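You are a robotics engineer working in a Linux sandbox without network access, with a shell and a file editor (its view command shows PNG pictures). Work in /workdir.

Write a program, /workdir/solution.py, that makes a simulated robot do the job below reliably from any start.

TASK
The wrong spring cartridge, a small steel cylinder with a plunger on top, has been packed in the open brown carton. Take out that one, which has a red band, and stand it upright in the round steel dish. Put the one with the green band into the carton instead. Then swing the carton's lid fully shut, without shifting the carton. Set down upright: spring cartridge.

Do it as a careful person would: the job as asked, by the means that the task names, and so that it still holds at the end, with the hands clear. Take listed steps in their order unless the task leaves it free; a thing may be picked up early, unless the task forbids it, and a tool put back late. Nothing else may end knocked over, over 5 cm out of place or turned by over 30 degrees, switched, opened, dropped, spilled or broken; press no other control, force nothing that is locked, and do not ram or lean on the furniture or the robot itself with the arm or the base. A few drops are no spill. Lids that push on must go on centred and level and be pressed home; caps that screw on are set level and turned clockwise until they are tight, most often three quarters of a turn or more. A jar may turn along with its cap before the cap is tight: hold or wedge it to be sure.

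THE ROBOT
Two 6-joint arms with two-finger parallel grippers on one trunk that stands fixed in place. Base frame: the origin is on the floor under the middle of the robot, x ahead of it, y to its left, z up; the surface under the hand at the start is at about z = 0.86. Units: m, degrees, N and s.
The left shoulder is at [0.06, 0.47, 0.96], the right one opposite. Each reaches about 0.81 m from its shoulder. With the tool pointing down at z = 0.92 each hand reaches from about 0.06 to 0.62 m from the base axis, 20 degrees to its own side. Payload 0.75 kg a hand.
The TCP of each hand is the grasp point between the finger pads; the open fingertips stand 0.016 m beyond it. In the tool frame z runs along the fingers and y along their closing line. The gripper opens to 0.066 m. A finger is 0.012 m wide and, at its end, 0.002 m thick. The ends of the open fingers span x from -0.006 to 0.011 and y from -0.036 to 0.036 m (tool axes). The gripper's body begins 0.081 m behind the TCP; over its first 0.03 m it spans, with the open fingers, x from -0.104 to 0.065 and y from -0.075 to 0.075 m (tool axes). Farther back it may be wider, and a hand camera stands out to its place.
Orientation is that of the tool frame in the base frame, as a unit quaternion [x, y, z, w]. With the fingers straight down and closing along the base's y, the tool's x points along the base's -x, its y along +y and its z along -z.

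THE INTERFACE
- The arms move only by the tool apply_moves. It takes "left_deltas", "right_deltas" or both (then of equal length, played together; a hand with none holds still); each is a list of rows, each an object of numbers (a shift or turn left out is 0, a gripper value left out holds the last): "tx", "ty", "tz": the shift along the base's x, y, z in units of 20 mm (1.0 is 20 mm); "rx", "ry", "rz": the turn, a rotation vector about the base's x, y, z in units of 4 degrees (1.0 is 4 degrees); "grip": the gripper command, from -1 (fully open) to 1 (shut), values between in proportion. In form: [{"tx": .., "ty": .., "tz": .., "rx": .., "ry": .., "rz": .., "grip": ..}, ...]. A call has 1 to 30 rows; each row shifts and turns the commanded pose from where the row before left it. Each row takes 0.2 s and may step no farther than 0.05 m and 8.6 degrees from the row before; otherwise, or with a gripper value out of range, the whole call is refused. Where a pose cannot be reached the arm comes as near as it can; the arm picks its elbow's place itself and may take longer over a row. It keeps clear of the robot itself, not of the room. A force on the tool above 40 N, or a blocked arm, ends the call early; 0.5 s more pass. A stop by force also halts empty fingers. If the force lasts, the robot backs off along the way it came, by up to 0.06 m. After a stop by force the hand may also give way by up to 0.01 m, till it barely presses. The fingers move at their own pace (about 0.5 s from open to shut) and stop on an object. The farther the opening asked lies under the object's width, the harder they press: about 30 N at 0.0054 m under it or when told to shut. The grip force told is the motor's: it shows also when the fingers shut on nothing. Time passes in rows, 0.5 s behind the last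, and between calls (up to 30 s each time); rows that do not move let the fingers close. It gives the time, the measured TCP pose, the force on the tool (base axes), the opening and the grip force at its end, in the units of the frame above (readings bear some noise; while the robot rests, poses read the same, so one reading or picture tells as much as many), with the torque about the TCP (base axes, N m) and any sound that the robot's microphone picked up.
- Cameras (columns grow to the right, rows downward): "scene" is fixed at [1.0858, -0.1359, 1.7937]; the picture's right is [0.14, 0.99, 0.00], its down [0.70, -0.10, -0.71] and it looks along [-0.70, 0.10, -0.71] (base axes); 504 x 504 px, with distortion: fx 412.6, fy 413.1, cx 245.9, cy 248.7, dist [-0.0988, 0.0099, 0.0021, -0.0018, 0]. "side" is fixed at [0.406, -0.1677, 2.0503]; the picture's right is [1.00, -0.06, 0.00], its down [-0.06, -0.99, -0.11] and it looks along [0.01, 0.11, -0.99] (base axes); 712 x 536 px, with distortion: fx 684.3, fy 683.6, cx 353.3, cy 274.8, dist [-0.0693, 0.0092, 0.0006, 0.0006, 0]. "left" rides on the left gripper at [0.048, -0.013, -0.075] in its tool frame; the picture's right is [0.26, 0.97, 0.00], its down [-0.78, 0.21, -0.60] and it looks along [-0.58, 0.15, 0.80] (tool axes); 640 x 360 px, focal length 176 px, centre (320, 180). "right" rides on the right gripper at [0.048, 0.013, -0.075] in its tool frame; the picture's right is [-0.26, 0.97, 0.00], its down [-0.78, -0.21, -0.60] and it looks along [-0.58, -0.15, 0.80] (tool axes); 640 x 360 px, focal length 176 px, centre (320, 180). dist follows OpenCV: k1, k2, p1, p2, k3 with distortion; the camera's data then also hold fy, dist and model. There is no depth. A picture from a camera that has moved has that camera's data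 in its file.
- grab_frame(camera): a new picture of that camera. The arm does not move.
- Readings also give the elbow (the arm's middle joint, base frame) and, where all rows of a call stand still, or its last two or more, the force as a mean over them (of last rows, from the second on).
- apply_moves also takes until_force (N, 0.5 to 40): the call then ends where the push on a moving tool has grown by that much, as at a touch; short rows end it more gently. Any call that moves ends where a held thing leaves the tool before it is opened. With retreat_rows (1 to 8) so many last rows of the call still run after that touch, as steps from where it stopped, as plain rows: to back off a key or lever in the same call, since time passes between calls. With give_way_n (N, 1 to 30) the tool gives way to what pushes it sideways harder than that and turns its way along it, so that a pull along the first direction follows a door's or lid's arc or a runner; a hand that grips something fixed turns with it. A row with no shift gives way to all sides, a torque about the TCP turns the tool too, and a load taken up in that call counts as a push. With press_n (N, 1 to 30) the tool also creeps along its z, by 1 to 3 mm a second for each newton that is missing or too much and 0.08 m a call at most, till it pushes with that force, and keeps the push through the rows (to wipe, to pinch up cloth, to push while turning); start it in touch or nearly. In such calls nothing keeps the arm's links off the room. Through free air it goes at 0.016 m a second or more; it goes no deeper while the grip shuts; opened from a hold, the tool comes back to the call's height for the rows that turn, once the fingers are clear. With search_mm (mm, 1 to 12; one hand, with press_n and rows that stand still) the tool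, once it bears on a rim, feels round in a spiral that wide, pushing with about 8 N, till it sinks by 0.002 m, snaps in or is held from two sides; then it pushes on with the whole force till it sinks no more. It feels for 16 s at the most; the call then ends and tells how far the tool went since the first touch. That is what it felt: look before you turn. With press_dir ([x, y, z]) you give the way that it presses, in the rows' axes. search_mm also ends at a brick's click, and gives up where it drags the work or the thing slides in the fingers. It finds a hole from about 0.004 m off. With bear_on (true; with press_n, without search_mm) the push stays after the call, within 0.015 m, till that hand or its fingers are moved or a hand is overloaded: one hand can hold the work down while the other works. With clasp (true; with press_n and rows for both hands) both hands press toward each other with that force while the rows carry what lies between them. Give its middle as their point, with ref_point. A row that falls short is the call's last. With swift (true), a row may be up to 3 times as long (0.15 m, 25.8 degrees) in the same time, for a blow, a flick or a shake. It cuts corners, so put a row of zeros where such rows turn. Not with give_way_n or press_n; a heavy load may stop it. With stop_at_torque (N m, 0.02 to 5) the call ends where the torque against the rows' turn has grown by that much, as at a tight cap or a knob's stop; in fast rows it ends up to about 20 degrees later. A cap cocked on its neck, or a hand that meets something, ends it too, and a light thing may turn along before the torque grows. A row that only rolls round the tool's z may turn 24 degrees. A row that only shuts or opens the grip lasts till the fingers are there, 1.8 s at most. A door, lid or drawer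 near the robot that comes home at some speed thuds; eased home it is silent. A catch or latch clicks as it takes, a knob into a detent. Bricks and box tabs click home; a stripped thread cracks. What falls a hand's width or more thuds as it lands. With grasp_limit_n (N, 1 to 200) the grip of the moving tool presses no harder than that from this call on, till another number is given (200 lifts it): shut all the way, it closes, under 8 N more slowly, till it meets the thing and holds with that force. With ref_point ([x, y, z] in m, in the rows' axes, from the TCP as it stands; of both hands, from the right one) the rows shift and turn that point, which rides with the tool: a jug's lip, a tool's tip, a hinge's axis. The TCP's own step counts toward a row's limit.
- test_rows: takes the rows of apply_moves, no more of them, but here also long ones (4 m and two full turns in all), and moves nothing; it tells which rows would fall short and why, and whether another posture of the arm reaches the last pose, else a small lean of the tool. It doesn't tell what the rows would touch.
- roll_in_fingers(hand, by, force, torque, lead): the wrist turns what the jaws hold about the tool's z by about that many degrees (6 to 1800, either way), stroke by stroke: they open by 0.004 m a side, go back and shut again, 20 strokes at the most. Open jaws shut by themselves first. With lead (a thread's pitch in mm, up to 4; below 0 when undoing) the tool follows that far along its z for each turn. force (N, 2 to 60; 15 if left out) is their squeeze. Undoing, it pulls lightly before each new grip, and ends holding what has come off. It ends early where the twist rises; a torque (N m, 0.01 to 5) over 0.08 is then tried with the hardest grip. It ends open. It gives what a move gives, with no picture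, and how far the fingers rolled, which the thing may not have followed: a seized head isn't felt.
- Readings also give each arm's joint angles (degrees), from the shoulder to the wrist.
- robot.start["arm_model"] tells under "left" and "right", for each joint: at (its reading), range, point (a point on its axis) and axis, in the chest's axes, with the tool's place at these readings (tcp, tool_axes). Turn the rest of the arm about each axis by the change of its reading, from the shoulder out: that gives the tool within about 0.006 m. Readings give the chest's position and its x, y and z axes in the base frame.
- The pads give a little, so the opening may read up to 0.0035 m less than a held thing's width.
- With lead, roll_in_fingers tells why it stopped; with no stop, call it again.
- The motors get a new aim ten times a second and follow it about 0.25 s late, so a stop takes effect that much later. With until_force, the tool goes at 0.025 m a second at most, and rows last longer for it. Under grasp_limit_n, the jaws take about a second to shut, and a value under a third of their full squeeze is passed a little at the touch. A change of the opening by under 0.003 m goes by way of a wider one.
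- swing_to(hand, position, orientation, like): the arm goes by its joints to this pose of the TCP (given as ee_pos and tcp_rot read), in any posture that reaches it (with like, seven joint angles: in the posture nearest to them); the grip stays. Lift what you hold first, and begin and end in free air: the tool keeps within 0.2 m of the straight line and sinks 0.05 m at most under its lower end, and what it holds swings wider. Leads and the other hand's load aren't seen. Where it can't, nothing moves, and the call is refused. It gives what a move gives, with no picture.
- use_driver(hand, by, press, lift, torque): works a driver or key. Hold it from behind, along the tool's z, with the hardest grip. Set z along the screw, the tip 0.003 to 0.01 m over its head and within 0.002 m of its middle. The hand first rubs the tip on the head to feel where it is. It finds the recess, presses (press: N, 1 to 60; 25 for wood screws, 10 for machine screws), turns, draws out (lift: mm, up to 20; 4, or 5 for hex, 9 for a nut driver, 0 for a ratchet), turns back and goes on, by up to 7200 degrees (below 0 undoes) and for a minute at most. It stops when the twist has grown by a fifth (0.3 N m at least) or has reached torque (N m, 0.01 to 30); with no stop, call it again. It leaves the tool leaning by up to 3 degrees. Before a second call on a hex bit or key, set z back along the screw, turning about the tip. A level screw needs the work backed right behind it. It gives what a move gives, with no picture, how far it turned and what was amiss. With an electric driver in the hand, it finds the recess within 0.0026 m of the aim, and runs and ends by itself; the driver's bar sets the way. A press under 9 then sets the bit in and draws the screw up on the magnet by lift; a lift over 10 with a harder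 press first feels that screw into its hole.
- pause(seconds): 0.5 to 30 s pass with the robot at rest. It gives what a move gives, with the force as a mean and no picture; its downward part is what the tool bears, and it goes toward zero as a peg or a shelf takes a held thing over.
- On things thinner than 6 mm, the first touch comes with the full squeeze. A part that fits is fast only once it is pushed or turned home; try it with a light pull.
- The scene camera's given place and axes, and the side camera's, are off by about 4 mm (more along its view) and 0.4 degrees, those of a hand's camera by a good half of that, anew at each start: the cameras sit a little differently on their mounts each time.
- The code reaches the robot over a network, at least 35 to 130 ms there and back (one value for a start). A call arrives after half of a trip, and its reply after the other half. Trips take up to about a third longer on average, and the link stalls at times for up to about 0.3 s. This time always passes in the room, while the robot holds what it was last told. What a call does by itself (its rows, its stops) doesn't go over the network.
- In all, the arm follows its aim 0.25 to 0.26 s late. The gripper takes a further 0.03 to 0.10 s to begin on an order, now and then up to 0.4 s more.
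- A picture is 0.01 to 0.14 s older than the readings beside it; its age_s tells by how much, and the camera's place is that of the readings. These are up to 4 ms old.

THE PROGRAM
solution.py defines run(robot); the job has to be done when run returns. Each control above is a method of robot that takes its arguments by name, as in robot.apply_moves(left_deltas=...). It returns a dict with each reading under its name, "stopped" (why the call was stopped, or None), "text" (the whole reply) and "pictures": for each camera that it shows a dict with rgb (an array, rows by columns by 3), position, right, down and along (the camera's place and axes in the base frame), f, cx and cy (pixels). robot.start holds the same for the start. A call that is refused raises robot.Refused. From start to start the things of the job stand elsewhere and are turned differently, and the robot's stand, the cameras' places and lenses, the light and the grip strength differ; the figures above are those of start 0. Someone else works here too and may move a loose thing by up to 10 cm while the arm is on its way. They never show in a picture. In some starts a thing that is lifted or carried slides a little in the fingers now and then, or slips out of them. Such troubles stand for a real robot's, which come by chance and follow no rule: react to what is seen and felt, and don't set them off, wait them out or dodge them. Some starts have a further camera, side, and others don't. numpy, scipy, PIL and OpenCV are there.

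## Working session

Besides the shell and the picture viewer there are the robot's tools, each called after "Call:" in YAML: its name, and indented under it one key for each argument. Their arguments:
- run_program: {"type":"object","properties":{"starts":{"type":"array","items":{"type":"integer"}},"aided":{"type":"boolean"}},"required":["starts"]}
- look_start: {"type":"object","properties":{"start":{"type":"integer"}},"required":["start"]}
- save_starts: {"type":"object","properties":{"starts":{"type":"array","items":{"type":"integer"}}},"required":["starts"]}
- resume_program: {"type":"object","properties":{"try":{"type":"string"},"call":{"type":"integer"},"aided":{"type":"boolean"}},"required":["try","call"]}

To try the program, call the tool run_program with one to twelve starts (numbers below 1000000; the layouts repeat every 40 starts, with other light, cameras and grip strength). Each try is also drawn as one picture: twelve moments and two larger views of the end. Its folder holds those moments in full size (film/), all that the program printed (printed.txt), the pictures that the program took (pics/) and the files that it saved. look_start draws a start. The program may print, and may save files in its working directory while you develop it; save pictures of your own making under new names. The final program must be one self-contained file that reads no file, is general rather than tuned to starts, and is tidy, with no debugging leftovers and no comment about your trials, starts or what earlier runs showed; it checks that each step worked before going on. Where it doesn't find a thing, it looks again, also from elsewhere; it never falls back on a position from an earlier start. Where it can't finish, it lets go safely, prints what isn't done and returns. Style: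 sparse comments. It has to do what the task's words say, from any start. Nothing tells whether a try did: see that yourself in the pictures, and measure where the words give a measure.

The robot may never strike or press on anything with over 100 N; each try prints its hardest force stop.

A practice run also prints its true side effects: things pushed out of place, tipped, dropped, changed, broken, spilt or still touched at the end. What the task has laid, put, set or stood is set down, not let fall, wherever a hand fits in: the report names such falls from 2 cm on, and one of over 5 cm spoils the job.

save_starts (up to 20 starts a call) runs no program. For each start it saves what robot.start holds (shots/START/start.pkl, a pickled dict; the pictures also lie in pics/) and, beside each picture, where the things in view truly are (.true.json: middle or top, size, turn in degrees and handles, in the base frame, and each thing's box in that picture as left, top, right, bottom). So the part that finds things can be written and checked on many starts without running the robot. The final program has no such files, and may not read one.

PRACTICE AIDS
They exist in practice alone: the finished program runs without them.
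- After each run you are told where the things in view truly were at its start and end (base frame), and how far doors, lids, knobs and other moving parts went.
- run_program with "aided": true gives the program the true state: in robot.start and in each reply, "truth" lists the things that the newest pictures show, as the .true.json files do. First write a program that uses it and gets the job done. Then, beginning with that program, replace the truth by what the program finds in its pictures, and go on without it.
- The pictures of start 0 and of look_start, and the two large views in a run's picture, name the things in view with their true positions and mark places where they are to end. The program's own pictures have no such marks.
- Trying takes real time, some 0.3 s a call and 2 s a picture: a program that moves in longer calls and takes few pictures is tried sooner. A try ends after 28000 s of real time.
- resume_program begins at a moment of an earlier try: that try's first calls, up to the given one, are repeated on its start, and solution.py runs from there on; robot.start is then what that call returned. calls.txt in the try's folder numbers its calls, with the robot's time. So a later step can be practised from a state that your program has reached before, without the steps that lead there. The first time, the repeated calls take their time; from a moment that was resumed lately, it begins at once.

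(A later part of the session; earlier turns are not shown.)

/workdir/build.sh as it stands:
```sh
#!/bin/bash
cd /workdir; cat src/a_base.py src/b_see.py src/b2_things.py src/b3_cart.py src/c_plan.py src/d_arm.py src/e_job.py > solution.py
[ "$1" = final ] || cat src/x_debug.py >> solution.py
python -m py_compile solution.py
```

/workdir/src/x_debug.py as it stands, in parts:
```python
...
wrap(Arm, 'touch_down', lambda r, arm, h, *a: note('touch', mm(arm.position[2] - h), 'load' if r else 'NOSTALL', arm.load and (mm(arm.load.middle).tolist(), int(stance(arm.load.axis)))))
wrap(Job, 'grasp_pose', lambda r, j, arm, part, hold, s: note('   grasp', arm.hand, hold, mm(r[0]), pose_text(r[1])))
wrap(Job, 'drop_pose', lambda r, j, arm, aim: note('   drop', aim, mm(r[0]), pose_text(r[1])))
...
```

```bash
cd /workdir && sed -i "s/lambda r, j, arm, part, hold, s: note('   grasp'/lambda r, j, arm, part, hold, *s: note('   grasp'/" src/x_debug.py && cat src/e_job.py
```

```text
class Job:
    """The robot with what it knows of the carton, the dish and the cartridges."""

    def __init__(self, robot):
        self.robot = robot
        self.right, self.left = Arm(robot, 'right'), Arm(robot, 'left')
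        self.cameras = [name for name in ('scene', 'side') if name in robot.start['pictures']]
        self.carton, self.dish = np.array([FAR, FAR, 0, 110]), np.array([FAR, FAR])
        # Among the shunned poses are those of grasps and placings that went wrong.
        self.views, self.bare, self.parts, self.shunned = [], [], {}, []
        # The arm at work, the cartridge being dealt with, and those lifted but not yet set down.
        self.arm, self.colour, self.lifted, self.last_aim = self.right, None, set(), None

    def bystanders(self):
        return [part.middle for colour, part in self.parts.items() if colour != self.colour]

    def vessel_at(self, point, margin=0.0):
        if np.linalg.norm(point[:2] - self.dish) < DISH_RADIUS:
            return 'dish'
        return 'carton' if (np.abs(carton_frame(point, self.carton)[:2]) - (HX, HY) < margin).all() else None

    def resting_at(self, point, height=STANDING):
        point = np.r_[point[:2], TABLE]
        return point + (height + {'carton': CARD, 'dish': DISH_FLOOR, None: 0}[self.vessel_at(point)]) * UP

    # Moving

    def thread(self, arm, path):
        """Go from pose to pose, the more exactly the less room there is."""
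        rooms = rate(arm, path, self, enough=2 * ROOM) if len(path) else []
        done, height = 0, arm.pose[2] + 0.001
        for i, room in enumerate(rooms):
            if i == len(path) - 1 or rooms[max(i - 1, 0):i + 2].min() < 1.5 * ROOM:
                if i > done:
                    arm.follow(path[done:i + 1])
                arm.reach(path[i], np.clip(0.35 * room, 0.003, 0.008))
                off = arm.position - path[i, :3]
                if max(np.hypot(*off[:2]), off[2]) > 0.008 and path[-1, 2] < height:
                    raise Setback('the hand is held up')
                done = i + 1

    def travel(self, arm, goal):
        """Rise clear of everything and go to the goal, the other arm being at home."""
        if arm is not self.arm:
            self.rest()
            self.arm = arm
        self.thread(arm, way_out(arm, arm.pose, self)[1:])
        path = route(arm, goal, self)[1:]
        stretch, left = (np.linalg.norm(path[:, :2] - point[:2], axis=1) for point in (SHOULDER[arm.hand], goal))
        path[:, 2] += SAG * stretch ** 2 * np.minimum(left / 0.15, 1)
        arm.follow(path)
        arm.settle()
        if goal is not arm.home:
            arm.reach(goal, 0.006, 3)

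    def rest(self):
        if not np.allclose(self.arm.pose, self.arm.home):
            self.travel(self.arm, self.arm.home)
        return True

    def viewpoint(self, arm, spot, slant=42, swerve=0, farther=0.0):
        """Rating and pose for a slanted look at the spot, which shows a band and avoids the glare from level steel."""
        anchor = SIGHT + farther * UP

        def cost(rows):
            rays = tool_axes(rows[:, 3:]) @ (anchor - CAMERA)
            foot, eyes = carton_frame(spot - 0.04 * UP, self.carton), carton_frame(spot - rays, self.carton)
            return (0.012 * hidden_by_carton(foot, eyes, self.carton[3])
                    + 1.5e-4 * np.abs(np.degrees(np.arccos(-unit(rays)[:, 2])) - slant)
                    + np.abs(rows[:, 3:] - (bearing(arm.hand, spot) + swerve, 20, 0)) @ (3e-5, 2e-5, 1e-4))

        return roomiest(arm, self, trials(arm, [spot], LEANS, TILTS), anchor, cost)

    # Looking

    def fixed_views(self):
        return [View(self.robot.grab_frame(camera=name)['pictures'][name]) for name in self.cameras]

    def overviews(self):
        """Sets of pictures of the bench: the last survey's, then new ones with the hand elsewhere each time."""
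        yield self.views
        arm = self.right if self.arm.load is None else self.arm
        for x, y in ((0.3, -0.5), (0.42, -0.3), (0.3, -0.1), (0.5, -0.1)):
            rating, pose = self.viewpoint(arm, np.array([x, y, TABLE]), 10, farther=0.17)
            if rating > 0:
                self.travel(arm, pose)
                yield self.fixed_views()
                yield [arm.look()]

    def survey(self):
        """Find the carton, the dish and the bare places afresh, as anything may have been moved."""
        if self.arm.load is None:
            self.rest()
        self.views = self.fixed_views()
        carton_fit = dish_fit = 0.4
        for views in self.overviews():
            if carton_fit < 0.6:
                carton_fit, self.carton = max((carton_fit, self.carton), find_carton(views), key=first)
            if dish_fit < 0.6:
                dish_fit, self.dish = max((dish_fit, self.dish), find_dish(views), key=first)
            if min(carton_fit, dish_fit) >= 0.6:
                break
        if min(carton_fit, dish_fit) == 0.4:
            raise Failed("the carton or the dish can't be found")
        if self.arm.load is None:
            self.bare = bare_spots(self.views, self)

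    def sight_vessel(self, arm, view, point, wide):
        """Correct the hand's pose and the vessel's place by the edges of the vessel at this point. False if unseen."""
        vessel = self.vessel_at(point, 0.06 * wide)
        spread = np.array(WIDE if wide else NARROW)
        if vessel == 'carton':
            edges, place = carton_edges(view, self.carton), self.carton
        elif vessel == 'dish':
            points, directions = dish_edges(90)
            edges, place = (points + np.r_[self.dish, TABLE], directions), self.dish
            spread[3:] *= (0.3, 0.3, 0.01)
        else:
            return False
        if self.vessel_at(point) is None:
            # From beside it, the carton shows too little to tell more than its own place.
            spread[2:] *= 0.01
        shift, twist, fit = fit_hand(view, edges, spread)
        if fit < 0.5 or np.linalg.norm(shift) > 0.028 or Rotation.from_matrix(twist @ arm.twist).magnitude() > 0.24:
            return False
        arm.correct(view, shift, twist)
        place[:2] -= shift[:2]
        return True

    def sight_part(self, view, middle, axes, within, least):
        """The cartridge that rests near this place, or None. Its colour is None where the band doesn't show."""
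        middle, axis, fit, redness = fit_cartridge(view, middle, axes, within)
        if fit < least or not view.sees(middle[None])[0]:
            return None
        upright = axis[2] > 0.7
        # From afar the floor tells its distance best, from close by its size does.
        ray = middle - view.position
        doubt = (0.15 * np.linalg.norm(ray) * ray[2]) ** 2
        too_low = self.resting_at(middle, STANDING if upright else LYING)[2] - middle[2]
        return SimpleNamespace(middle=middle + ray * too_low / ray[2] * doubt / (doubt + 0.003 ** 2), fit=fit,
                               upright=upright, axis=UP if upright else unit(unit(axis * (1, 1, 0)) - 0.09 * UP),
                               colour='red' if redness > 0.06 else 'green' if redness < -0.06 else None)

    def guesses(self):
        """Where the cartridge was, what looks like one from afar, and once over the bench, place after place."""
        corners = self.carton[:2] + grid((-0.08, 0.08), (-0.045, 0.045)) @ turn('z', self.carton[2])[:2, :2].T
        sweep = map(self.resting_at, [*corners, *grid((0.27, 0.43), np.arange(self.carton[1] + 0.03, -0.6, -0.15))])
        if self.colour in self.parts:
            yield self.parts[self.colour].middle
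        elif self.colour == 'red':
            yield self.resting_at(self.carton)
        for views in self.overviews():
            yield from likely_spots(views, self)
            yield from map(self.resting_at, (self.dish, self.carton))
            yield from sweep

    def inspect(self, guess, swerve, farther):
        """What may be cartridges round this place, going by a look from nearby, best fit first."""
        for arm in (self.right, self.left):
            rating, pose = self.viewpoint(arm, guess, swerve=swerve, farther=farther)
            if rating > 0:
                break
        else:
            return []
        self.travel(arm, pose)
        view = arm.look()
        self.sight_vessel(arm, view, guess, True)
        spots = [guess] + likely_spots([view], self, guess)
        if np.linalg.norm(guess[:2] - self.dish) < 0.1:
            spots += list(ring_points(0.035, 0, 7)[0][:, :2] + self.dish)
        found = []
        for spot in spots:
            part = self.sight_part(view, self.resting_at(spot), RESTING, 0.02, 0.29)
            if part is not None and part.colour == self.colour and part.fit > 0.5:
                return [part]
            found += [part] * (part is not None)
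        return sorted(found, key=lambda part: -part.fit)

    def locate(self, colour):
        """Inspect the likely places in turn, and anything doubtful from other sides, till the cartridge is seen."""
        self.colour, tried = colour, []
        for guess in self.guesses():
            visits = sum(np.linalg.norm(guess - place) < 0.03 for place in tried)
            tried.append(guess)
            for swerve, farther in ((0, 0), (-70, -0.06), (70, -0.06), (120, -0.03))[visits:] if visits < 3 else []:
                seen = self.inspect(guess, swerve, farther)
                self.parts.update({part.colour: part for part in seen[::-1] if part.colour and part.fit > 0.4})
                seen = [part for part in seen
                        if all(np.linalg.norm(part.middle - other) > 0.02 for other in self.bystanders())]
                if not seen:
                    break
                if seen[0].fit > 0.4 and seen[0].colour == colour or seen[0].fit > 0.5:
                    self.parts[colour] = seen[0]
                    return seen[0]
                guess = seen[0].middle
        raise Failed(f"the {colour} cartridge can't be found")

    # Picking and placing. An aim is 'dish' or 'carton', or on the way there 'stand' or 'lay' on the bench.

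    def targets(self, aim):
        """Where the cartridge's middle may go, and a cost of trial poses there."""
        if aim in ('stand', 'lay'):
            spots = np.array(self.bare) + (STANDING if aim == 'stand' else LYING) * UP
            return spots, lambda rows: 0.03 * np.abs(farthest_shoulder(rows[:, :3]) - 0.5)
        centre = self.resting_at(self.carton if aim == 'carton' else self.dish)
        spots = centre + grid((-0.02, 0, 0.02), (-0.02, 0, 0.02), [0])

        def cost(rows):
            off = np.linalg.norm(rows[:, :3] - centre, axis=1)
            return 0.2 * off + np.maximum(off - 0.025, 0)
        return spots, cost

    def drop_pose(self, arm, aim):
        spots, place_cost = self.targets(aim)
        held = stance(arm.load.axis)
        lean = held - 95 * np.sign(held) if aim == 'lay' else held

        def cost(rows):
            total = place_cost(rows) + SLANT_COST * np.abs(rows[:, 4] - lean)
            if aim == 'lay':
                regrasp = np.c_[rows[:, :4], np.full(len(rows), -46 * np.sign(held)), rows[:, 5]]
                total += 0.5 * (ROOM - rate(arm, anchored(regrasp, arm.load.middle), self))
            return total

        rows = trials(arm, spots, np.clip(lean + np.array([-8, 0, 8]), -50, 50))
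        play = 0.005 * (aim in ('dish', 'carton'))
        return roomiest(arm, self, rows, arm.load.middle, cost, (play, play, 0, 5, 2, 0))

    def shortfall(self, arm, aim, hold):
        """How much room will be lacking at the aim, as a function of the stance in which the cartridge is held."""
        if aim == 'lay':
            return lambda stances: 0
        spots, cost = self.targets(aim)
        rows = trials(arm, spots)
        rooms = rate(arm, anchored(rows, PINCH) + (0, 0, hold, 0, 0, 0), self) - cost(rows)
        lack = ROOM - rooms.reshape(-1, len(LEANS)).max(0)
        return lambda stances: (lack + SLANT_COST * np.abs(stances[:, None] - LEANS)).min(1)

    def grasp_pose(self, arm, part, hold, shortfall, any_way):
        """Rating and pose for a grasp. With any_way, the fingers may shut aslant or lengthwise to get into a corner."""
        tilts = np.arange(-48, 49, 12) if any_way and part.upright else (-24, *TILTS, 24)
        skew_costs = (0, 0.004, 0.013, 0.02, 0.016) if any_way else (0, 0.004, 0.013, 0.1, 0.2)

        def cost(rows):
            axes = tool_axes(rows[:, 3:])
            held = part.axis @ axes
            skew = np.degrees(np.arcsin(np.abs(held[:, 1])))
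            spot = part.middle + (hold + 0.004 * held[:, 1:2] ** 2) * part.axis
            off = np.abs(np.einsum('ij,ijk->ik', rows[:, :3] - spot, axes))
            sideways = np.maximum(off[:, 1] - 0.007 * (1 - held[:, 1] ** 2), 0)
            return (shortfall(stance(held)) + np.interp(skew, (0, 14, 26, 55, 90), skew_costs)
                    + off @ (3, 0.6, 3) + 2 * sideways + np.abs(rows[:, 4:]) @ (4e-5, 6e-5))

        rows = trials(arm, [part.middle + hold * UP], LEANS, tilts)
        return roomiest(arm, self, rows, PINCH - 0.004 * UP * (not part.upright), cost, (0.002, 0.002, 0, 5, 2, 3))

    def choose(self, part, vessel):
        """The arm, its grasp planner and the directest aim that leave room enough, or None."""
        detours = ['stand'] if part.upright else ['stand', 'lay']
        options = []
        for aim, hold in itertools.product([vessel] + detours * bool(self.bare), HOLDS[:1 + part.upright]):
            last_resort = aim == detours[-1]
            repeated = last_resort and aim == self.last_aim
            for arm in (self.right, self.left):
                plan = partial(self.grasp_pose, arm, part, hold, self.shortfall(arm, aim, hold), last_resort)
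                options.append((plan()[0] - 0.004 * (hold > 0) - 0.035 * repeated, arm, plan, aim))
                if options[-1][0] > 0.007:
                    break
            if max(options, key=first)[0] > -0.002:
                break
        rating, *choice = max(options, key=first)
        return choice if rating > -0.05 else None

    def lower(self, arm, plan, sight, lowest):
        """Bring the hand down toward the planned pose in stages, shifting its way by what each look shows.

        sight gives a landmark and the point of the tool frame that is to keep to it. Returns the pose as shifted.
        """
        self.travel(arm, way_out(arm, plan()[1], self)[-1])
        target = sight(arm.look(), TOP)
        path = way_out(arm, plan()[1], self)
        self.shunned.append(path[0].copy())
        self.travel(arm, path[-1])
        level, axes = len(path), tool_axes(path[0, 3:])
        for stop in (6, 3, lowest, lowest, lowest):
            self.thread(arm, path[stop:max(level, stop + 1)][::-1])
            level = stop
            seen = sight(arm.look(), level)
            change = (seen[0] - target[0]) - axes @ (seen[1] - target[1])
            path[:, :3] += change
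            if np.linalg.norm(change) > 0.015 + max(rate(arm, path[:level + 1], self).min(), 0):
                raise Setback('things are not where they were seen')
            target = seen
            if stop == lowest and (lowest or np.linalg.norm(arm.position - path[0, :3]) < 0.0025):
                break
            if stop == lowest:
                arm.reach(path[0], 0.002)
        return path[0]

    def pick(self, part, arm, plan, aim):
        def sight(view, level):
            self.sight_vessel(arm, view, part.middle, level == TOP)
            seen = self.sight_part(view, part.middle, [part.axis], 0.03 if level == TOP else 0.014, 0.32)
            if seen is None and level <= 3:
                raise Setback('the cartridge is out of sight')
            if seen is not None and seen.colour not in (self.colour, None):
                self.parts[seen.colour] = seen
                raise Setback('this is the other cartridge')
            if seen is not None:
                # Where it seems to float or to be sunk, the hand is lower or higher than was thought.
                part.middle, part.axis = self.resting_at(seen.middle, STANDING if seen.upright else LYING), seen.axis
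                arm.shift = arm.shift + part.middle - seen.middle
            return part.middle, PINCH

        opening = AGAPE if aim == 'lay' else OPEN
        arm.grip(opening)
        self.lower(arm, plan, sight, 0)
        arm.grip(0)
        if not 0.009 < arm.gap < opening - 0.015:
            arm.grip(opening)
            raise Setback('the fingers missed the cartridge')
        arm.load = SimpleNamespace(middle=(part.middle - arm.position) @ arm.axes * (1, 0, 1),
                                   axis=unit(part.axis @ arm.axes * (1, 0, 1)), aim=aim)
        self.last_aim = None
        self.lifted.add(self.colour)
        self.shunned.pop()

    def sight_load(self, arm, view):
        """Update how the cartridge sits in the fingers, in which it may have slid, even till they hold its head."""
        load = arm.load
        if arm.gap < 0.017:
            load.middle = PINCH - 0.004 * UP - np.mean(SHAPE[3][1:]) * load.axis
            return
        best = 0.4
        for slide in (0, 0.008, 0.016):
            guess = arm.position + arm.axes @ load.middle - slide * UP
            middle, axis, fit, _ = fit_cartridge(view, guess, [arm.axes @ load.axis], 0.006, 0.003)
            middle, axis = (middle - arm.position) @ arm.axes, axis @ arm.axes
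            if fit > best and middle[2] - SHAPE[1][2] * abs(axis[2]) < TIP[2] + 0.003:
                best, seen = fit + 0.03, (middle, unit(axis * (1, 0, 1)))
            if best > 0.6:
                break
        if best > 0.4:
            load.middle, load.axis = seen

    def put(self, aim):
        """Set the held cartridge down at the aim or, where there is no room for that, on the bench."""
        arm, options = self.arm, []
        for aim in [aim] + ['stand', 'lay'] * bool(self.bare):
            options.append((self.drop_pose(arm, aim)[0], aim))
            if options[-1][0] > -0.003:
                break
        rating, aim = max(options, key=first)
        if rating < -0.025:
            raise Failed('there is no place to set the cartridge down')

        def sight(view, level):
            landmark = self.targets(aim)[0].mean(0)
            if aim in ('dish', 'carton'):
                seen = any(self.sight_vessel(arm, view, landmark, wide) for wide in sorted({level == TOP, level > 1}))
                # From higher up, a hand that leans far doesn't have the dish in view.
                if not seen and 1 < level <= (TOP if aim == 'carton' else 3):
                    raise Setback(f'the {aim} is not where it was')
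            self.sight_load(arm, view)
            return self.targets(aim)[0].mean(0), arm.load.middle

        try:
            pose = self.lower(arm, partial(self.drop_pose, arm, aim), sight, 1)
            arm.reach(pose + (0, 0, 0.01, 0, 0, 0), 0.006, 1)
            if not arm.touch_down(pose[2], 2):
                raise Setback('the cartridge found no floor')
        finally:
            self.parts[self.colour].middle = self.resting_at(arm.position)
        self.last_aim, self.shunned = aim, []
        arm.release()
        self.lifted.discard(self.colour)

    def deliver(self, colour, vessel):
        """Bring the cartridge nearer to standing in the vessel. True once it is seen there, and was set down."""
        self.survey()
        if self.arm.load is None:
            if 'green' not in self.parts:
                self.locate('green')
            part = self.locate(colour)
            there = part.upright and self.vessel_at(part.middle) == vessel
            choice = None if there and colour not in self.lifted else self.choose(part, vessel)
            if choice is None and not there:
                raise Failed(f"no hand can get at the {colour} cartridge")
            if choice is None:
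                return True
            self.pick(part, *choice)
        self.put(self.arm.load.aim)
        return False

    def let_go(self):
        if self.arm.load is not None:
            self.put('stand' if self.bare else 'dish')
        return True

    # The lid

    def on_lid(self, x, along, angle):
        return lid_point(x, along, angle, CARD) @ turn('z', self.carton[2]).T + (*self.carton[:2], TABLE)

    def swing_lid(self):
        """Push the lid over from behind with the left fingertips, till it is nearly shut."""
        arm = self.left
        arm.grip(0)
        angles = np.linspace(self.carton[3] + 15, 14, 24)
        # A lid that lies far back is lifted near its edge, with the hand square to it.
        along, yaw, lean = (np.interp(angles, (14, 70, 111, 125, 145), values) for values in
                            ((0.1, 0.135, 0.135, 0.135, 0.15), (63, 63, 63, 63, 92), (46, 46, 46, 60, 55)))
        path = anchored(np.c_[self.on_lid(-0.06, along, angles), self.carton[2] - yaw, lean, 0 * lean], TIP)
        outward = unit(self.on_lid(0, LID, self.carton[3]) - self.on_lid(0, 0, self.carton[3]))
        self.travel(arm, path[0] + np.r_[0.063 * outward, 0, 0, 0])
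        self.thread(arm, path[:1])
        arm.follow(path, step=0.008)
        self.carton[3] = 4
        arm.follow([path[-1] + (0, 0.03, 0.08, 0, 0, 0)])

    def press_lid(self):
        """Press the lid's front edge home with the right fingertips. True if it was felt to stop."""
        arm = self.right
        arm.grip(0)
        rows = trials(arm, [self.on_lid(-0.02, LID - 0.015, 0) + 0.04 * UP])
        pose = roomiest(arm, self, rows, TIP, lambda rows: 2e-4 * np.abs(rows[:, 4]))[1]
        self.travel(arm, pose)
        home = arm.touch_down(pose[2] - 0.038, 3)
        arm.reach(pose, 0.01)
        return home

    def sight_lid(self):
        """Take the lid's angle from afar if it stands open, else from a look at the carton's front."""
        arm = self.right
        pose = roomiest(arm, self, trials(arm, [self.on_lid(-0.03, LID, 0)]), SIGHT - 0.04 * UP,
                        lambda rows: np.abs(rows[:, 3:5] - (75, 40)) @ (1e-4, 4e-4))[1]
        self.travel(arm, pose)
        fit, self.carton[3] = open_lid(self.fixed_views()[:1], self.carton)
        if fit < 0.58:
            view = arm.look()
            fits = {lid: fit_hand(view, carton_edges(view, (*self.carton[:3], lid)), WIDE)[2] for lid in (0, 3, 7, 12)}
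            self.carton[3] = max(fits, key=fits.get)
            if not self.sight_vessel(arm, view, self.resting_at(self.carton), True):
                raise Setback('the carton looks otherwise than it should')

    def shut_lid(self):
        """Bring the lid nearer to shut. True once it is felt and seen to be."""
        if self.carton[3] > 15:
            self.survey()
            self.swing_lid()
            self.sight_lid()
        if self.carton[3] > 15:
            return False
        home = self.press_lid()
        self.sight_lid()
        return home and self.carton[3] == 0


def persist(step, tries):
    """Repeat a step till it reports that it is done. False if it can't be."""
    for _ in range(tries):
        try:
            if step():
                return True
        except Setback as setback:
            print(f'Trying again: {setback}.')
        except Failed as failure:
            print(f'Giving up: {failure}.')
            break
    return False


def run(robot):
    job = Job(robot)
    steps = [('stand the red cartridge in the dish', lambda: job.deliver('red', 'dish'), 30),
             ('stand the green cartridge in the carton', lambda: job.deliver('green', 'carton'), 30),
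             ('check that the red one still stands in the dish', lambda: job.deliver('red', 'dish'), 8),
             ('shut the lid', job.shut_lid, 4)]
    while steps and persist(*steps[0][1:]):
        steps.pop(0)
    persist(job.let_go, 3)
    persist(job.rest, 3)
    print('Not done: ' + '; '.join(step[0] for step in steps) + '.' if steps else 'Done.')
```

```bash
cd /workdir && cat src/x_debug.py src/y_exp.py; cat src/a_base.py src/c_plan.py
```

```text
import pickle, traceback, time
_run = run
LOG, TRUTH, T = [], {}, [0.0]
np.set_printoptions(precision=1, suppress=True, linewidth=200)
_out, _calls = open('trace.txt', 'w'), open('moves.txt', 'w', buffering=1)


def note(*a):
    print('%6.1f' % T[0], *a, file=_out, flush=True)


def mm(v):
    return (np.asarray(v) * 1000).round().astype(int)


def pose_text(p):
    return f'{mm(p[:3])}{p[3:].round().astype(int)}'


class Spy:
    def __init__(self, robot):
        self._r, self.start, self.Refused, self.calls = robot, robot.start, robot.Refused, 0
        if 'left' not in robot.start['pictures']:
            self.start = dict(robot.start, pictures={c: robot.grab_frame(camera=c)['pictures'][c] for c in ('scene', 'side', 'left', 'right')})
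        if NOSIDE:
            self.start = dict(self.start, pictures={c: p for c, p in self.start['pictures'].items() if c != 'side'})
        self.eat(robot.start)

    def eat(self, r):
        T[0] = r.get('t', T[0])
        if 'truth' in r:
            TRUTH['parts'] = [(mm(t['centre']).tolist(), t['tilt']) for t in r['truth'] if t['name'] == 'spring cartridge']
            for t in r['truth']:
                if t['name'] == 'parts carton': TRUTH['carton'] = mm(t['centre'][:2]).tolist() + [t['yaw']]
                if t['name'] == 'dish': TRUTH['dish'] = mm(t['top'][:2]).tolist()
                if t['name'] == 'carton lid': TRUTH['lid'] = t['now']

    def __getattr__(self, name):
        def call(**k):
            r = getattr(self._r, name)(**k)
            self.calls += 1
            self.eat(r)
            if name == 'grab_frame':
                LOG.append(dict(t=T[0], call=self.calls, camera=k['camera'], picture=r['pictures'][k['camera']], truth=dict(TRUTH), fits=[]))
                note(f'#{len(LOG) - 1} call {self.calls}', k['camera'], TRUTH)
            else:
                h = 'left' if 'left_deltas' in k else 'right'
                print(self.calls, T[0], h, len(k.get(h + '_deltas', [])), mm(r[h + '_ee_pos']), r[h + '_finger_gap'], r[h + '_gripper_force'], r[h + '_wrist_force'], r[h + '_joint angles'], r.get('stopped'), TRUTH, file=_calls)
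            if 'out of reach' in r.get('text', ''): note('!! short', re.search('can: (.*)', r['text'])[1][:60])
            heard = [l for l in r.get('text', '').split('\n') if 'heard' in l]
            if r.get('stopped') or heard: note('   !!', r.get('stopped'), heard)
            return r
        return call


def wrap(owner, name, after, before=None):
    f = getattr(owner, name) if owner else globals()[name]
    def g(*a, **k):
        if before: before(*a)
        r = f(*a, **k)
        after(r, *a)
        return r
    setattr(owner, name, g) if owner else globals().__setitem__(name, g)


def _look(v, arm):
    LOG[-1].update(arm=SimpleNamespace(position=arm.position, axes=arm.axes, gap=arm.gap, shift=arm.shift, twist=arm.twist))
    note('   at', mm(arm.position), 'want', pose_text(arm.pose), 'dz', mm(arm.shift[2]), 'E', Rotation.from_matrix(arm.twist).as_rotvec(degrees=True), 'gap', arm.gap)


def _hand(r, view, edges, spread):
    LOG[-1]['fits'].append(view.pixels((edges[0] - view.tcp - r[0]) @ r[1] + view.tcp))
    note('   hand', mm(r[0]), Rotation.from_matrix(r[1]).as_rotvec(degrees=True), round(r[2], 2))


def _cart(r, view, middle, axis, *a):
    B = np.c_[(*across(r[1]), r[1])]
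    LOG[-1]['fits'].append(view.pixels(cartridge_edges((view.position - r[0]) @ B)[0] @ B.T + r[0]))
    note('   cart', mm(r[0]), 'moved', mm(r[0] - middle), 'axis', (r[1] * 57).round(), 'fit', round(r[2], 2), 'red', round(r[3], 2))


wrap(Arm, 'look', _look)
wrap(None, 'fit_hand', _hand)
wrap(None, 'fit_cartridge', _cart)
wrap(None, 'find_carton', lambda r, *a: note('carton', mm(r[1][:2]), r[1][2:], round(r[0], 2)))
wrap(None, 'find_dish', lambda r, *a: note('dish', mm(r[1]), round(r[0], 2)))
wrap(None, 'likely_spots', lambda r, *a: note('   spots', [mm(p[:2]).tolist() for p in r]))
wrap(None, 'way_out', lambda r, arm, p, w: len(r) > 2 and note('   way', pose_text(r[0]), pose_text(r[-1]), mm(rate(arm, r, w))))
wrap(None, 'route', lambda r, arm, g, w: note('   route', arm.hand, pose_text(g), len(r), mm(rate(arm, r, w, arm.gap).min())))
wrap(Job, 'sight_lid', lambda r, j: note('lidseen', j.carton[3], TRUTH.get('lid'), 'open', round(OPENFIT[-1], 2)))
OPENFIT = []
wrap(None, 'open_lid', lambda r, *a: OPENFIT.append(r[0]))

wrap(Arm, 'reach', lambda r, arm, p, w=0.003, *a: (r := np.linalg.norm(arm.position - p[:3])) > max(w, 0.005) and note('   reach off', mm(r), mm(arm.position - p[:3]), pose_text(p)))
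wrap(Arm, 'grip', lambda r, arm, g: note('grip', g, arm.gap, mm(arm.position)))
wrap(Arm, 'touch_down', lambda r, arm, h, *a: note('touch', mm(arm.position[2] - h), 'load' if r else 'NOSTALL', arm.load and (mm(arm.load.middle).tolist(), int(stance(arm.load.axis)))))
wrap(Job, 'grasp_pose', lambda r, j, arm, part, hold, *s: note('   grasp', arm.hand, hold, mm(r[0]), pose_text(r[1])))
wrap(Job, 'drop_pose', lambda r, j, arm, aim: note('   drop', aim, mm(r[0]), pose_text(r[1])))
wrap(Job, 'choose', lambda r, *a: note('choose', r and (r[0].hand[0], 'head' if r[1].args[2] else 'body', r[2], mm(r[1]()[0]))))
wrap(Job, 'locate', lambda r, *a: note('found', r.colour, mm(r.middle), (r.axis * 10).round(), round(r.fit, 2)))
for _n in ('pick', 'put', 'survey', 'swing_lid', 'press_lid'):
    wrap(Job, _n, lambda r, *a: None, lambda *a, n=_n: note('BEGIN', n))
_print = print


def print(*a, **k):
    if 'file' not in k:
        note('SAY', *a)
    _print(*a, **k)


DROPS, NOSIDE, BLIND, WIDELID = 0, 0, 0, 0
if BLIND:
    _spots = likely_spots
    likely_spots = lambda views, world, near=None: [] if near is None else _spots(views, world, near)
_lower, _dropped = Job.lower, [0]


def lower(self, arm, plan, sight, lowest):
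    if lowest and _dropped[0] < DROPS and abs(stance(arm.load.axis)) < 30 and self.vessel_at(arm.position) == ('carton' if self.colour == 'red' else None):
        _dropped[0] += 1
        rng = np.random.default_rng(int(1e6 * abs(self.dish[0])))
        up = way_out(arm, arm.pose, self)
        self.thread(arm, up[1:])
        path = route(arm, way_out(arm, plan()[1], self)[-1], self)
        k = rng.integers(1, len(path))
        arm.follow(path[:k], rest=0)
        note('DROP', k, len(path))
        arm.follow(path[k:k + 3], gap=0.04)
        arm.grip(0)
    return _lower(self, arm, plan, sight, lowest)


Job.lower = lower


def _deliver(self, *a):
    if _dropped[0]: return True
    _dropped[0] = 1
    self.survey()
    arm = self.right
    arm.grip(0)
    goal = np.random.default_rng(int(1e6 * abs(self.dish[0]))).uniform(135, 185)
    a = np.linspace(85, goal, 12)
    path = anchored(np.c_[self.on_lid(-0.05, 0.055, a), np.full(12, 65), np.interp(a, (110, 170), (45, 30)), 0 * a], TIP)
    self.travel(arm, path[0] + (0, -0.02, 0.03, 0, 0, 0))
    arm.follow(path, step=0.006)
    arm.follow([path[-1] + (0, -0.03, 0.06, 0, 0, 0)])
    self.carton[3] = goal
    note('SAY opened', TRUTH['lid'])
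    return True


if WIDELID: Job.deliver = _deliver


def run(robot):
    spy = Spy(robot)
    try:
        _run(spy)
    except Exception:
        note(traceback.format_exc())
        print(traceback.format_exc()[-300:])
    finally:
        note('DONE', spy.calls, TRUTH)
        for l in LOG:
            l['picture'] = dict(l['picture'], rgb=cv2.imencode('.png', np.asarray(l['picture']['rgb']))[1])
        pickle.dump(LOG, open('log.pkl', 'wb'))


ROUNDS = 3


def grab(job):
    job.survey()
    if 'green' not in job.parts: job.locate('green')
    part = job.locate('red')
    job.pick(part, *job.choose(part, 'dish'))
    job.thread(job.arm, way_out(job.arm, job.arm.pose, job)[1:])
    return True


def drop(job, rng):
    arm = job.arm
    off = rng.choice([-1, 1], 2) * [(0.098, 0.06), (0.098, rng.uniform(0, 0.06)), (rng.uniform(0.03, 0.1), 0.06)][rng.integers(3)]
    spot = np.r_[job.carton[:2] + off, TABLE + HIGH + 0.035]
    held = stance(arm.load.axis)
    yaw = rng.uniform(-100, 160)
    pose = roomiest(arm, job, trials(arm, [spot]), arm.load.middle, lambda r: -1e-4 * np.minimum(np.abs(r[:, 4] - held), 60) + 5e-5 * np.abs(r[:, 3] - yaw))[1]
    job.travel(arm, pose + (0, 0, 0.03, 0, 0, 0))
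    arm.reach(pose)
    arm.load = None
    arm.grip(OPEN)
    note('DROP')
    job.parts['red'].middle = job.resting_at(job.carton)
    return True


def _run(robot):
    job = Job(robot)
    job.survey()
    rng = np.random.default_rng(int(1e7 * abs(job.dish[0])))
    for k in range(ROUNDS):
        if not persist(lambda: grab(job), 4) or not persist(lambda: drop(job, rng), 1): break
        t0, seen = T[0], []
        def step():
            try:
                job.deliver('red', 'dish')
            finally:
                seen.append(job.parts['red'])
            return True
        ok = persist(step, 8)
        print('ROUND', k, ok, 'tries', len(seen), 'time %.0f' % (T[0] - t0), job.last_aim, TRUTH['carton'], TRUTH['lid'], TRUTH['parts'])
        if not ok: break
    else:
        persist(lambda: job.deliver('red', 'dish'), 8)
    job.rest()
"""Swap the spring cartridge in the carton for the right one, then shut the lid.

A pose is (x, y, z, yaw, lean, tilt) of the TCP; the carton is (x, y, yaw, lid angle). Units: m and degrees.
"""
import itertools
import re
from functools import partial
from types import SimpleNamespace

import cv2
import numpy as np
from scipy.spatial.transform import Rotation

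TABLE, FAR = 0.86, 9.0
UP = np.array([0.0, 0.0, 1.0])

# Carton: half length, half width, height, card thickness, lid length. The hinge is on its +y side.
HX, HY, HIGH, CARD, LID = 0.119, 0.0825, 0.112, 0.003, 0.166
DISH_RADIUS, DISH_HIGH, DISH_INNER, DISH_FLOOR = 0.075, 0.042, 0.063, 0.014
# Cartridge: the height of its middle, standing and lying; from there, its band, and (radius, from, to) of its
# hexagonal foot, its body, and the plunger's stem and head.
STANDING, LYING, BODY, BAND = 0.016, 0.012, 0.011, (0.001, 0.006)
SHAPE = ((0.013, -STANDING, -0.009), (BODY, -0.009, 0.011), (0.0036, 0.011, 0.0215), (0.0065, 0.0215, 0.024))
RESTING = [UP] + [np.array([0.996 * np.cos(a), 0.996 * np.sin(a), -0.09]) for a in np.radians(range(0, 360, 15))]

SHOULDER = {'left': np.array([0.06, 0.47, 0.96]), 'right': np.array([0.06, -0.47, 0.96])}
UPPER_ARM, FOREARM, WRIST = 0.3058, 0.3, 0.2
# The fingers' openings: the widest, the usual one, and one that takes a cartridge lengthwise.
MAX_GAP, OPEN, AGAPE = 0.066, 0.046, 0.057
# Tool frame: where a held cartridge's middle belongs, the fingertips, the camera, a place in its clear view.
PINCH, TIP, CAMERA, SIGHT = np.array([[0.0025, 0, 0.013], [0.0025, 0, 0.016], [0.048, 0, -0.075], [0.005, 0, 0.17]])
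# A cartridge is held by its body or, where room is short, this much higher by the plunger's head.
HOLDS = (0.0, 0.017)
# Poses are rated by the room round the hand, up to ROOM, less costs, as for each degree that a cartridge is set askew.
# What is lacking to TIGHT counts thrice.
ROOM, TIGHT, SLANT_COST = 0.02, 0.004, 6e-4
# The way down to a cartridge or its place has about so many levels, this far apart.
TOP, LEVEL = 9, 0.015
# How far off a hand may be (shifts and turns) at a first look and at a later one; its sag per reach squared.
WIDE, NARROW, SAG = (0.012, 0.012, 0.004, 3, 3, 3), (0.003, 0.003, 0.002, 1, 1, 1), 0.075
LEANS, TILTS = np.arange(-48, 49, 4), (-12, -6, 0, 6, 12)


class Setback(Exception):
    """A step went wrong and is worth another try."""


class Failed(Exception):
    """The job can't be finished."""


def first(entry):
    return entry[0]


def unit(v):
    return v / np.maximum(np.linalg.norm(v, axis=-1, keepdims=True), 1e-9)


def turn(axis, degrees):
    return Rotation.from_euler(axis, degrees, degrees=True).as_matrix()


def tool_axes(angles):
    """All zero is fingers down. Lean swings their tips out toward the heading yaw, tilt swings them sideways."""
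    return turn('ZYX', np.asarray(angles) * (1, -1, 1)) * (-1, 1, -1)


def grid(*ranges):
    return np.stack(np.meshgrid(*ranges, indexing='ij'), -1).reshape(-1, len(ranges))


def box_points(low, high, step=11):
    """Points along the edges of a box."""
    points = grid(*[np.linspace(a, b, int(np.ceil((b - a) / step)) + 1) for a, b in zip(low, high)])
    return points[((points == low) | (points == high)).sum(1) >= 2]


def hand_points(hand, gap):
    """Points on the gripper's rail, body, cameras and fingers, in its tool frame. The last eight are its tips."""
    parts = [box_points((-18, -75, -101), (18, 75, -75)),
             box_points((-38, -20, -135), (28, 20, -92), 22),
             box_points((-22, -30, -215), (22, 30, -135), 30),
             box_points((-8, -8, -8), (8, 8, 8), 16) @ turn('y', -36).T + (54, 13 if hand == 'right' else -13, -83),
             box_points((-21, -21, -13), (21, 21, 13), 14) @ turn('y', 25).T + (-83, 0, -117)]
    for z, low, high, thick in ((-58, -29, 26, 27), (-42, -26, 26, 25), (-28, -21, 21, 20), (-14, -15, 16, 14),
                                (1, -10, 12, 8), (16, -4, 8, 2)):
        parts.append([(x, side * (gap * 500 + y), z) for x in (low, high) for y in (0, thick) for side in (-1, 1)])
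    return np.vstack(parts) / 1000


def box_distance(*beyond):
    """Signed distance from a box, given how far beyond its faces the points lie along each axis."""
    outside = np.sqrt(sum(np.maximum(b, 0) ** 2 for b in beyond))
    return outside + np.minimum(np.maximum.reduce(beyond), 0)


def clearance(points, world):
    """Least distance of each set of points from the carton's walls and lid, the dish and the idle cartridge.

    Beyond the walls, as seen from a set's last point, all counts as solid, so that no set can straddle them.
    """
    x, y, z = np.moveaxis(carton_frame(points, world.carton).astype(np.float32), -1, 0)
    x, y, z = np.abs(x), y - HY, z - HIGH
    cos, sin = float(np.cos(np.radians(world.carton[3]))), float(np.sin(np.radians(world.carton[3])))
    along, inward = z * sin - y * cos, -z * cos - y * sin
    outward = box_distance(x - HX, np.abs(y + HY) - HY) + CARD / 2
    flaps = np.abs(inward - 0.012) - 0.012
    radius = np.linalg.norm(points[..., :2] - world.dish, axis=-1)

    def sheet(offset, side, backing):
        return np.abs(offset + backing * np.sign(side)) - backing - 0.7 * CARD

    lid = box_distance(x - HX, np.abs(along - LID / 2) - LID / 2, sheet(inward, inward.mean(-1, keepdims=True), 0.012))
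    return np.minimum.reduce([
        box_distance(sheet(outward, outward[..., -1:], 1), z - CARD * (np.abs(x - HX) < 2 * CARD)),
        # A slight push near the hinge swings the lid far, so it is given a wider berth.
        np.minimum(lid, 1.4 * lid - 0.008),
        box_distance(x - 0.072, np.abs(along - 0.161) - CARD, flaps),
        box_distance(np.abs(x - 0.115) - CARD, np.abs(along - 0.085) - 0.068, flaps),
        box_distance(np.abs(radius - DISH_RADIUS + 0.006) - 0.006, z + HIGH - DISH_HIGH),
        *(np.linalg.norm(points - middle, axis=-1) - 0.024 for middle in world.bystanders())]).min(-1)


def posture(hand, position, axes):
    """How far the arm stays inside its reach and its joints' ranges (10 degrees count as 0.01), and its forearm."""
    z = axes[..., 2]
    wrist = position - WRIST * z - SHOULDER[hand]
    span = np.linalg.norm(wrist, axis=-1, keepdims=True)
    out = unit(wrist * (1, 1, 0))
    bend = (UPPER_ARM ** 2 + span ** 2 - FOREARM ** 2) / (2 * UPPER_ARM * span)
    rise = np.arcsin(wrist[..., 2:] / span) + np.arccos(np.clip(bend, -1, 1))
    forearm = unit(wrist - UPPER_ARM * (np.cos(rise) * out + np.sin(rise) * UP))
    hinge = unit(np.cross(forearm, z))
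    pitch, roll, twist = (np.degrees(np.arccos(np.clip((a * b).sum(-1), -1, 1)))
                          for a, b in ((forearm, z), (hinge, axes[..., 1]), (hinge, np.cross(UP, out))))
    bracket = 0.083 * z - 0.085 * axes[..., 0]
    to_forearm = np.linalg.norm(bracket - np.minimum((bracket * forearm).sum(-1, keepdims=True), 0) * forearm, axis=-1)
    margin = np.minimum.reduce([0.594 - span[..., 0], span[..., 0] - 0.2, to_forearm - 0.065,
                                (119 - pitch) / 1000, (pitch - 15) / 1000, (164 - roll) / 1000, (78 - twist) / 1000])
    return margin, (SHOULDER[hand] + wrist)[:, None] - np.arange(0, 0.25, 0.03)[:, None] * forearm[:, None]


def rate(arm, poses, world, gap=OPEN, enough=ROOM):
    """The room round the hand, its load and the forearm at each pose, up to enough. Out of reach rates below zero."""
    axes = tool_axes(poses[:, 3:])
    margin, forearm = posture(arm.hand, poses[:, :3] - arm.shift, arm.twist.T @ axes)
    rating = np.where(margin < 0, 5 * margin - 0.03, 0.1 * np.minimum(margin - 0.01, 0))
    near = margin > -0.005
    frames, origins = axes[near].transpose(0, 2, 1), poses[near, None, :3]
    cloud = hand_points(arm.hand, gap) @ frames + origins
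    height = cloud[..., 2] - TABLE - DISH_FLOOR * (np.linalg.norm(cloud[..., :2] - world.dish, axis=-1) < DISH_INNER)
    room = [clearance(cloud, world), clearance(forearm[near], world) - 0.03,
            height[:, :-8].min(1) + 0.005, 5 * height[:, -8:].min(1)]
    if arm.load is not None:
        room.append(clearance(np.array([arm.load.middle - 0.008 * arm.load.axis]) @ frames + origins, world) - 0.017)
    rating[near] += np.minimum(np.minimum.reduce(room), enough)
    return rating


def bearing(hand, point):
    x, y, _ = point - SHOULDER[hand]
    return np.degrees(np.arctan2(y, x))


def farthest_shoulder(points):
    return np.maximum(*(np.linalg.norm(points - shoulder, axis=-1) for shoulder in SHOULDER.values()))


def trials(arm, spots, leans=LEANS, tilts=(0,)):
    """Poses at these spots, at all yaws that the wrist allows."""
    yaws = np.arange(-160, 161, 10)
    return np.vstack([grid(*spot[:, None], bearing(arm.hand, spot) + yaws, leans, tilts) for spot in spots])


def anchored(rows, anchor):
    """The hand's poses that bring the anchor (a point in its tool frame) to each row's place."""
    return np.c_[rows[:, :3] - tool_axes(rows[:, 3:]) @ anchor, rows[:, 3:]]


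def strain(arm, pose):
    """A cost of stretching the arm, as its joints' friction then reads as a force that can stop it."""
    span = np.linalg.norm(pose[..., :3] - WRIST * tool_axes(pose[..., 3:])[..., 2] - SHOULDER[arm.hand], axis=-1)
    return (0.25 if arm.strained else 0.12) * np.maximum(span - 0.55, 0)


def roomiest(arm, world, rows, anchor, cost, spread=None):
    """The rating and the pose of the hand that is best at these trial poses of the anchor, or within spread of them."""
    def score(rows):
        scores = -cost(rows) - 1e-5 * np.abs(rows[:, 3] - arm.pose[3])
        worth = scores >= scores.max() - 2 * ROOM
        poses = anchored(rows[worth], anchor)
        room = rate(arm, poses, world)
        shunned = sum((np.abs(poses - pose) < (0.03, 0.03, 0.01, 15, 10, 10)).all(1) for pose in world.shunned)
        scores[worth] += room + 2 * np.minimum(room - TIGHT, 0) - 0.003 * shunned - strain(arm, poses)
        return np.where(worth, scores, -np.inf)

    scores = score(rows)
    found = [(scores.max(), rows[np.argmax(scores)])]
    if spread is not None:
        found = [climb(score, rows[i], spread, 6, 80)[::-1] for i in peaks(rows[:, 3:], scores, 3, 25)]
    rating, row = max(found, key=first)
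    pose = anchored(row[None], anchor)[0]
    return rating + strain(arm, pose), pose


def stance(axis):
    """The lean at which a cartridge stands upright that is held with this axis (tool frame)."""
    return np.degrees(np.arctan2(-axis[..., 0], -axis[..., 2]))


def way_out(arm, pose, world):
    """Poses from this one up to where even a load that has slid down clears the carton, each as roomy as it can be."""
    path = [pose]
    while path[-1][2] < TABLE + HIGH + (0.05 if arm.load is None else 0.075):
        last = path[-1]
        # A load near the bench's edge is drawn in over the bench.
        inward = 0.025 * (arm.load is not None and len(path) > 1 and last[0] < world.carton[0] - HX)
        plain = last + (inward, 0, LEVEL, 0, 0, 0)
        if rate(arm, plain[None], world)[0] > ROOM - 1e-4:
            path.append(plain)
            continue
        sideways = (0,) if len(path) < 3 else (-0.005, 0, 0.005)
        steps = grid((-0.012, -0.006, -0.003, 0, 0.003, 0.006, 0.012), sideways, (LEVEL,),
                     (-5, 0, 5), (-3, 0, 3), (-2, 0, 2))
        effort = np.abs(steps) @ (0.04, 0.06, 0, 4e-5, 1.6e-4, 1.6e-4)
        steps[:, :3] = steps[:, :3] @ turn('z', last[3]).T
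        path.append((last + steps)[np.argmax(rate(arm, last + steps, world) - effort)])


def between(corners):
    """Poses in short steps along the straight lines through the corners."""
    path = [corners[0]]
    for a, b in zip(corners, corners[1:]):
        count = int(max(np.linalg.norm((b - a)[:3]) / 0.03, np.linalg.norm((b - a)[3:]) / 7))
        path.extend(np.linspace(a, b, count + 2)[1:])


def route(arm, goal, world):
    """A clear way from the arm's pose to the goal: straight, or else round by the best pose between them."""
    start, gap = arm.pose, arm.gap + 0.003
    enough = rate(arm, np.array([start, goal]), world, gap).min() - 0.003
    middle, shares = (start + goal) / 2, np.linspace(0, 1, 13)[1:, None, None]

    def score(vias):
        poses = np.concatenate([end + shares * (vias - end) for end in (start, goal)])
        rooms = rate(arm, poses.reshape(-1, 6), world, gap, 2 * ROOM).reshape(len(poses), -1)
        detour = np.abs(vias - middle) @ (0.02, 0.02, 0.02, 5e-5, 5e-5, 3e-4)
        return rooms.min(0) + rooms.mean(0) - detour - np.maximum(min(start[2], goal[2]) - vias[:, 2], 0)

    ways = []
    for spread in (0, 1, 2.5):
        path = between([start, goal])
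        if spread:
            scatter = spread * np.array((0.05, 0.05, 0.04, 15, 12, 3))
            via = climb(score, middle + (0, 0, 0.03, 0, 0, 0), scatter, 6, 64)[0]
            path = between([start, via, via, goal])
        ways.append((rate(arm, path, world, gap).min(), path))
        if ways[-1][0] > enough:
            break
    room, path = max(ways, key=first)
    if room < min(enough, 0.01):
        raise Setback('there is no clear way')
    return path
```

```bash
cd /workdir && ./build.sh && cat src/y_exp.py >> solution.py && python -m py_compile solution.py && cat src/d_arm.py
```

```text
class Arm:
    """One arm. Its soft joints trail the aim, and the hand lies off its readings by a shift and a twist."""

    def __init__(self, robot, hand):
        self.robot, self.hand = robot, hand
        self.shift, self.twist = np.zeros(3), np.eye(3)
        self.load, self.strained = None, False
        self.read(robot.start)
        self.rebase()
        self.home = self.pose
        self.mount = fit_mount(View(robot.start['pictures'][hand]), self.position, self.axes, self.gap)

    def read(self, reply):
        self.reading = np.array(reply[self.hand + '_ee_pos']), Rotation.from_quat(reply[self.hand + '_tcp_rot'])
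        self.gap = reply[self.hand + '_finger_gap']

    def rebase(self):
        """Take the pose and the aim from where the hand is."""
        yaw, lean, tilt = Rotation.from_matrix(self.axes * (-1, 1, -1)).as_euler('ZYX', degrees=True)
        ahead = bearing(self.hand, self.position)
        self.aim, self.pose = self.reading, np.r_[self.position, ahead + (yaw - ahead + 180) % 360 - 180, -lean, tilt]

    @property
    def position(self):
        return self.reading[0] + self.shift

    @property
    def axes(self):
        return self.twist @ self.reading[1].as_matrix()

    def as_read(self, pose):
        return pose[:3] - self.shift, Rotation.from_matrix(self.twist.T @ tool_axes(pose[3:]))

    def send(self, aims, step=0.035, gap=None, rest=1):
        """Move the aim through (position, rotation) pairs, passing over those that are out of reach."""
        rows, begun = [], []
        for i, aim in enumerate(aims):
            shift, spin = aim[0] - self.aim[0], (aim[1] * self.aim[1].inv()).as_rotvec(degrees=True)
            count = max(1, int(np.ceil(max(np.linalg.norm(shift) / step, np.linalg.norm(spin) / 8))))
            values = np.r_[shift / 0.02, spin / 4] / count
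            rows += [dict(zip(('tx', 'ty', 'tz', 'rx', 'ry', 'rz'), values.tolist())) for _ in range(count)]
            begun += [i + 1] * count
            self.aim = aim
        rows += [{'tx': 0.0} for _ in range(rest)]
        if gap is not None:
            rows[0]['grip'] = 1 - 2 * gap / MAX_GAP
        for start in range(0, len(rows), 30):
            try:
                reply = self.robot.apply_moves(**{self.hand + '_deltas': rows[start:start + 30]})
            except self.robot.Refused as refusal:
                self.rebase()
                raise Setback(refusal) from refusal
            self.read(reply)
            self.check(reply['stopped'])
            short = re.search(r'out of reach.*?row (\d+)', reply['text'])
            if short and start + int(short[1]) <= len(begun):
                self.aim = self.reading
                return self.send(aims[begun[start + int(short[1]) - 1]:], step, None, rest)

    def check(self, stopped):
        if stopped:
            self.rebase()
            self.strained |= 'force' in stopped
        if self.load is not None and self.gap < 0.005:
            self.load, stopped = None, 'the cartridge slipped out of the fingers'
        if stopped:
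            raise Setback(stopped)

    def settle(self):
        """In free air the robot's own aim lies close over the hand, whatever stops have done to the reckoning."""
        lead = np.clip(self.aim[0] - self.reading[0], (-0.008, -0.008, 0), (0.008, 0.008, 0.025))
        self.aim = self.reading[0] + lead, self.aim[1]

    def follow(self, path, **options):
        self.pose = path[-1]
        self.send([self.as_read(pose) for pose in path], **options)

    def reach(self, pose, within=0.003, tries=4):
        """Move the aim by what is missing, till the hand is at the pose."""
        self.pose = pose
        position, rotation = self.as_read(pose)
        last = np.zeros(3)
        for tried in itertools.count():
            shift, spin = position - self.reading[0], rotation * self.reading[1].inv()
            if max(np.linalg.norm(shift), 0.06 * spin.magnitude()) < within or tried == tries:
                return
            # A stretched arm overshoots.
            last = shift * (0.5 if shift @ last < 0 else 1)
            lead = np.clip(self.aim[0] + last - position, -0.015, (0.015, 0.015, 0.03))
            lead_spin = np.clip((spin * self.aim[1] * rotation.inv()).as_rotvec(), -0.1, 0.1)
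            self.send([(position + lead, Rotation.from_rotvec(lead_spin) * rotation)], step=0.012)

    def touch_down(self, height, stalls):
        """Sink in short steps till the hand stalls at about this height. False if it meets nothing."""
        stalled = 0
        for _ in range(24):
            above = self.position[2] - height
            if stalled == stalls or self.aim[0][2] < self.reading[0][2] - 0.018:
                return True
            if above < -0.016:
                break
            self.send([(self.aim[0] - np.clip(above - 0.006, 0.0025, 0.008) * UP, self.aim[1])], step=0.004)
            stalled = stalled + 1 if above < 0.006 and height + above - self.position[2] < 0.001 else 0
        return False

    def release(self):
        """Open. A plunger's head whose rim has bitten into a pad would go with it, so it is rocked loose."""
        bitten, self.load = self.gap < 0.0123, None
        self.grip(OPEN)
        if bitten:
            self.send([(self.aim[0], self.aim[1] * Rotation.from_matrix(turn('x', angle))) for angle in (-12, 12, 0)])

    def grip(self, gap):
        self.send([], gap=gap, rest=3)

    def look(self):
        return View(self.robot.grab_frame(camera=self.hand)['pictures'][self.hand], self)

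    def correct(self, view, shift, twist):
        """Take up the height and the twist that a picture showed; the rest of the shift is the landmark's."""
        view.move(shift * UP, twist)
        self.shift, self.twist = self.shift + shift * UP, twist @ self.twist
```

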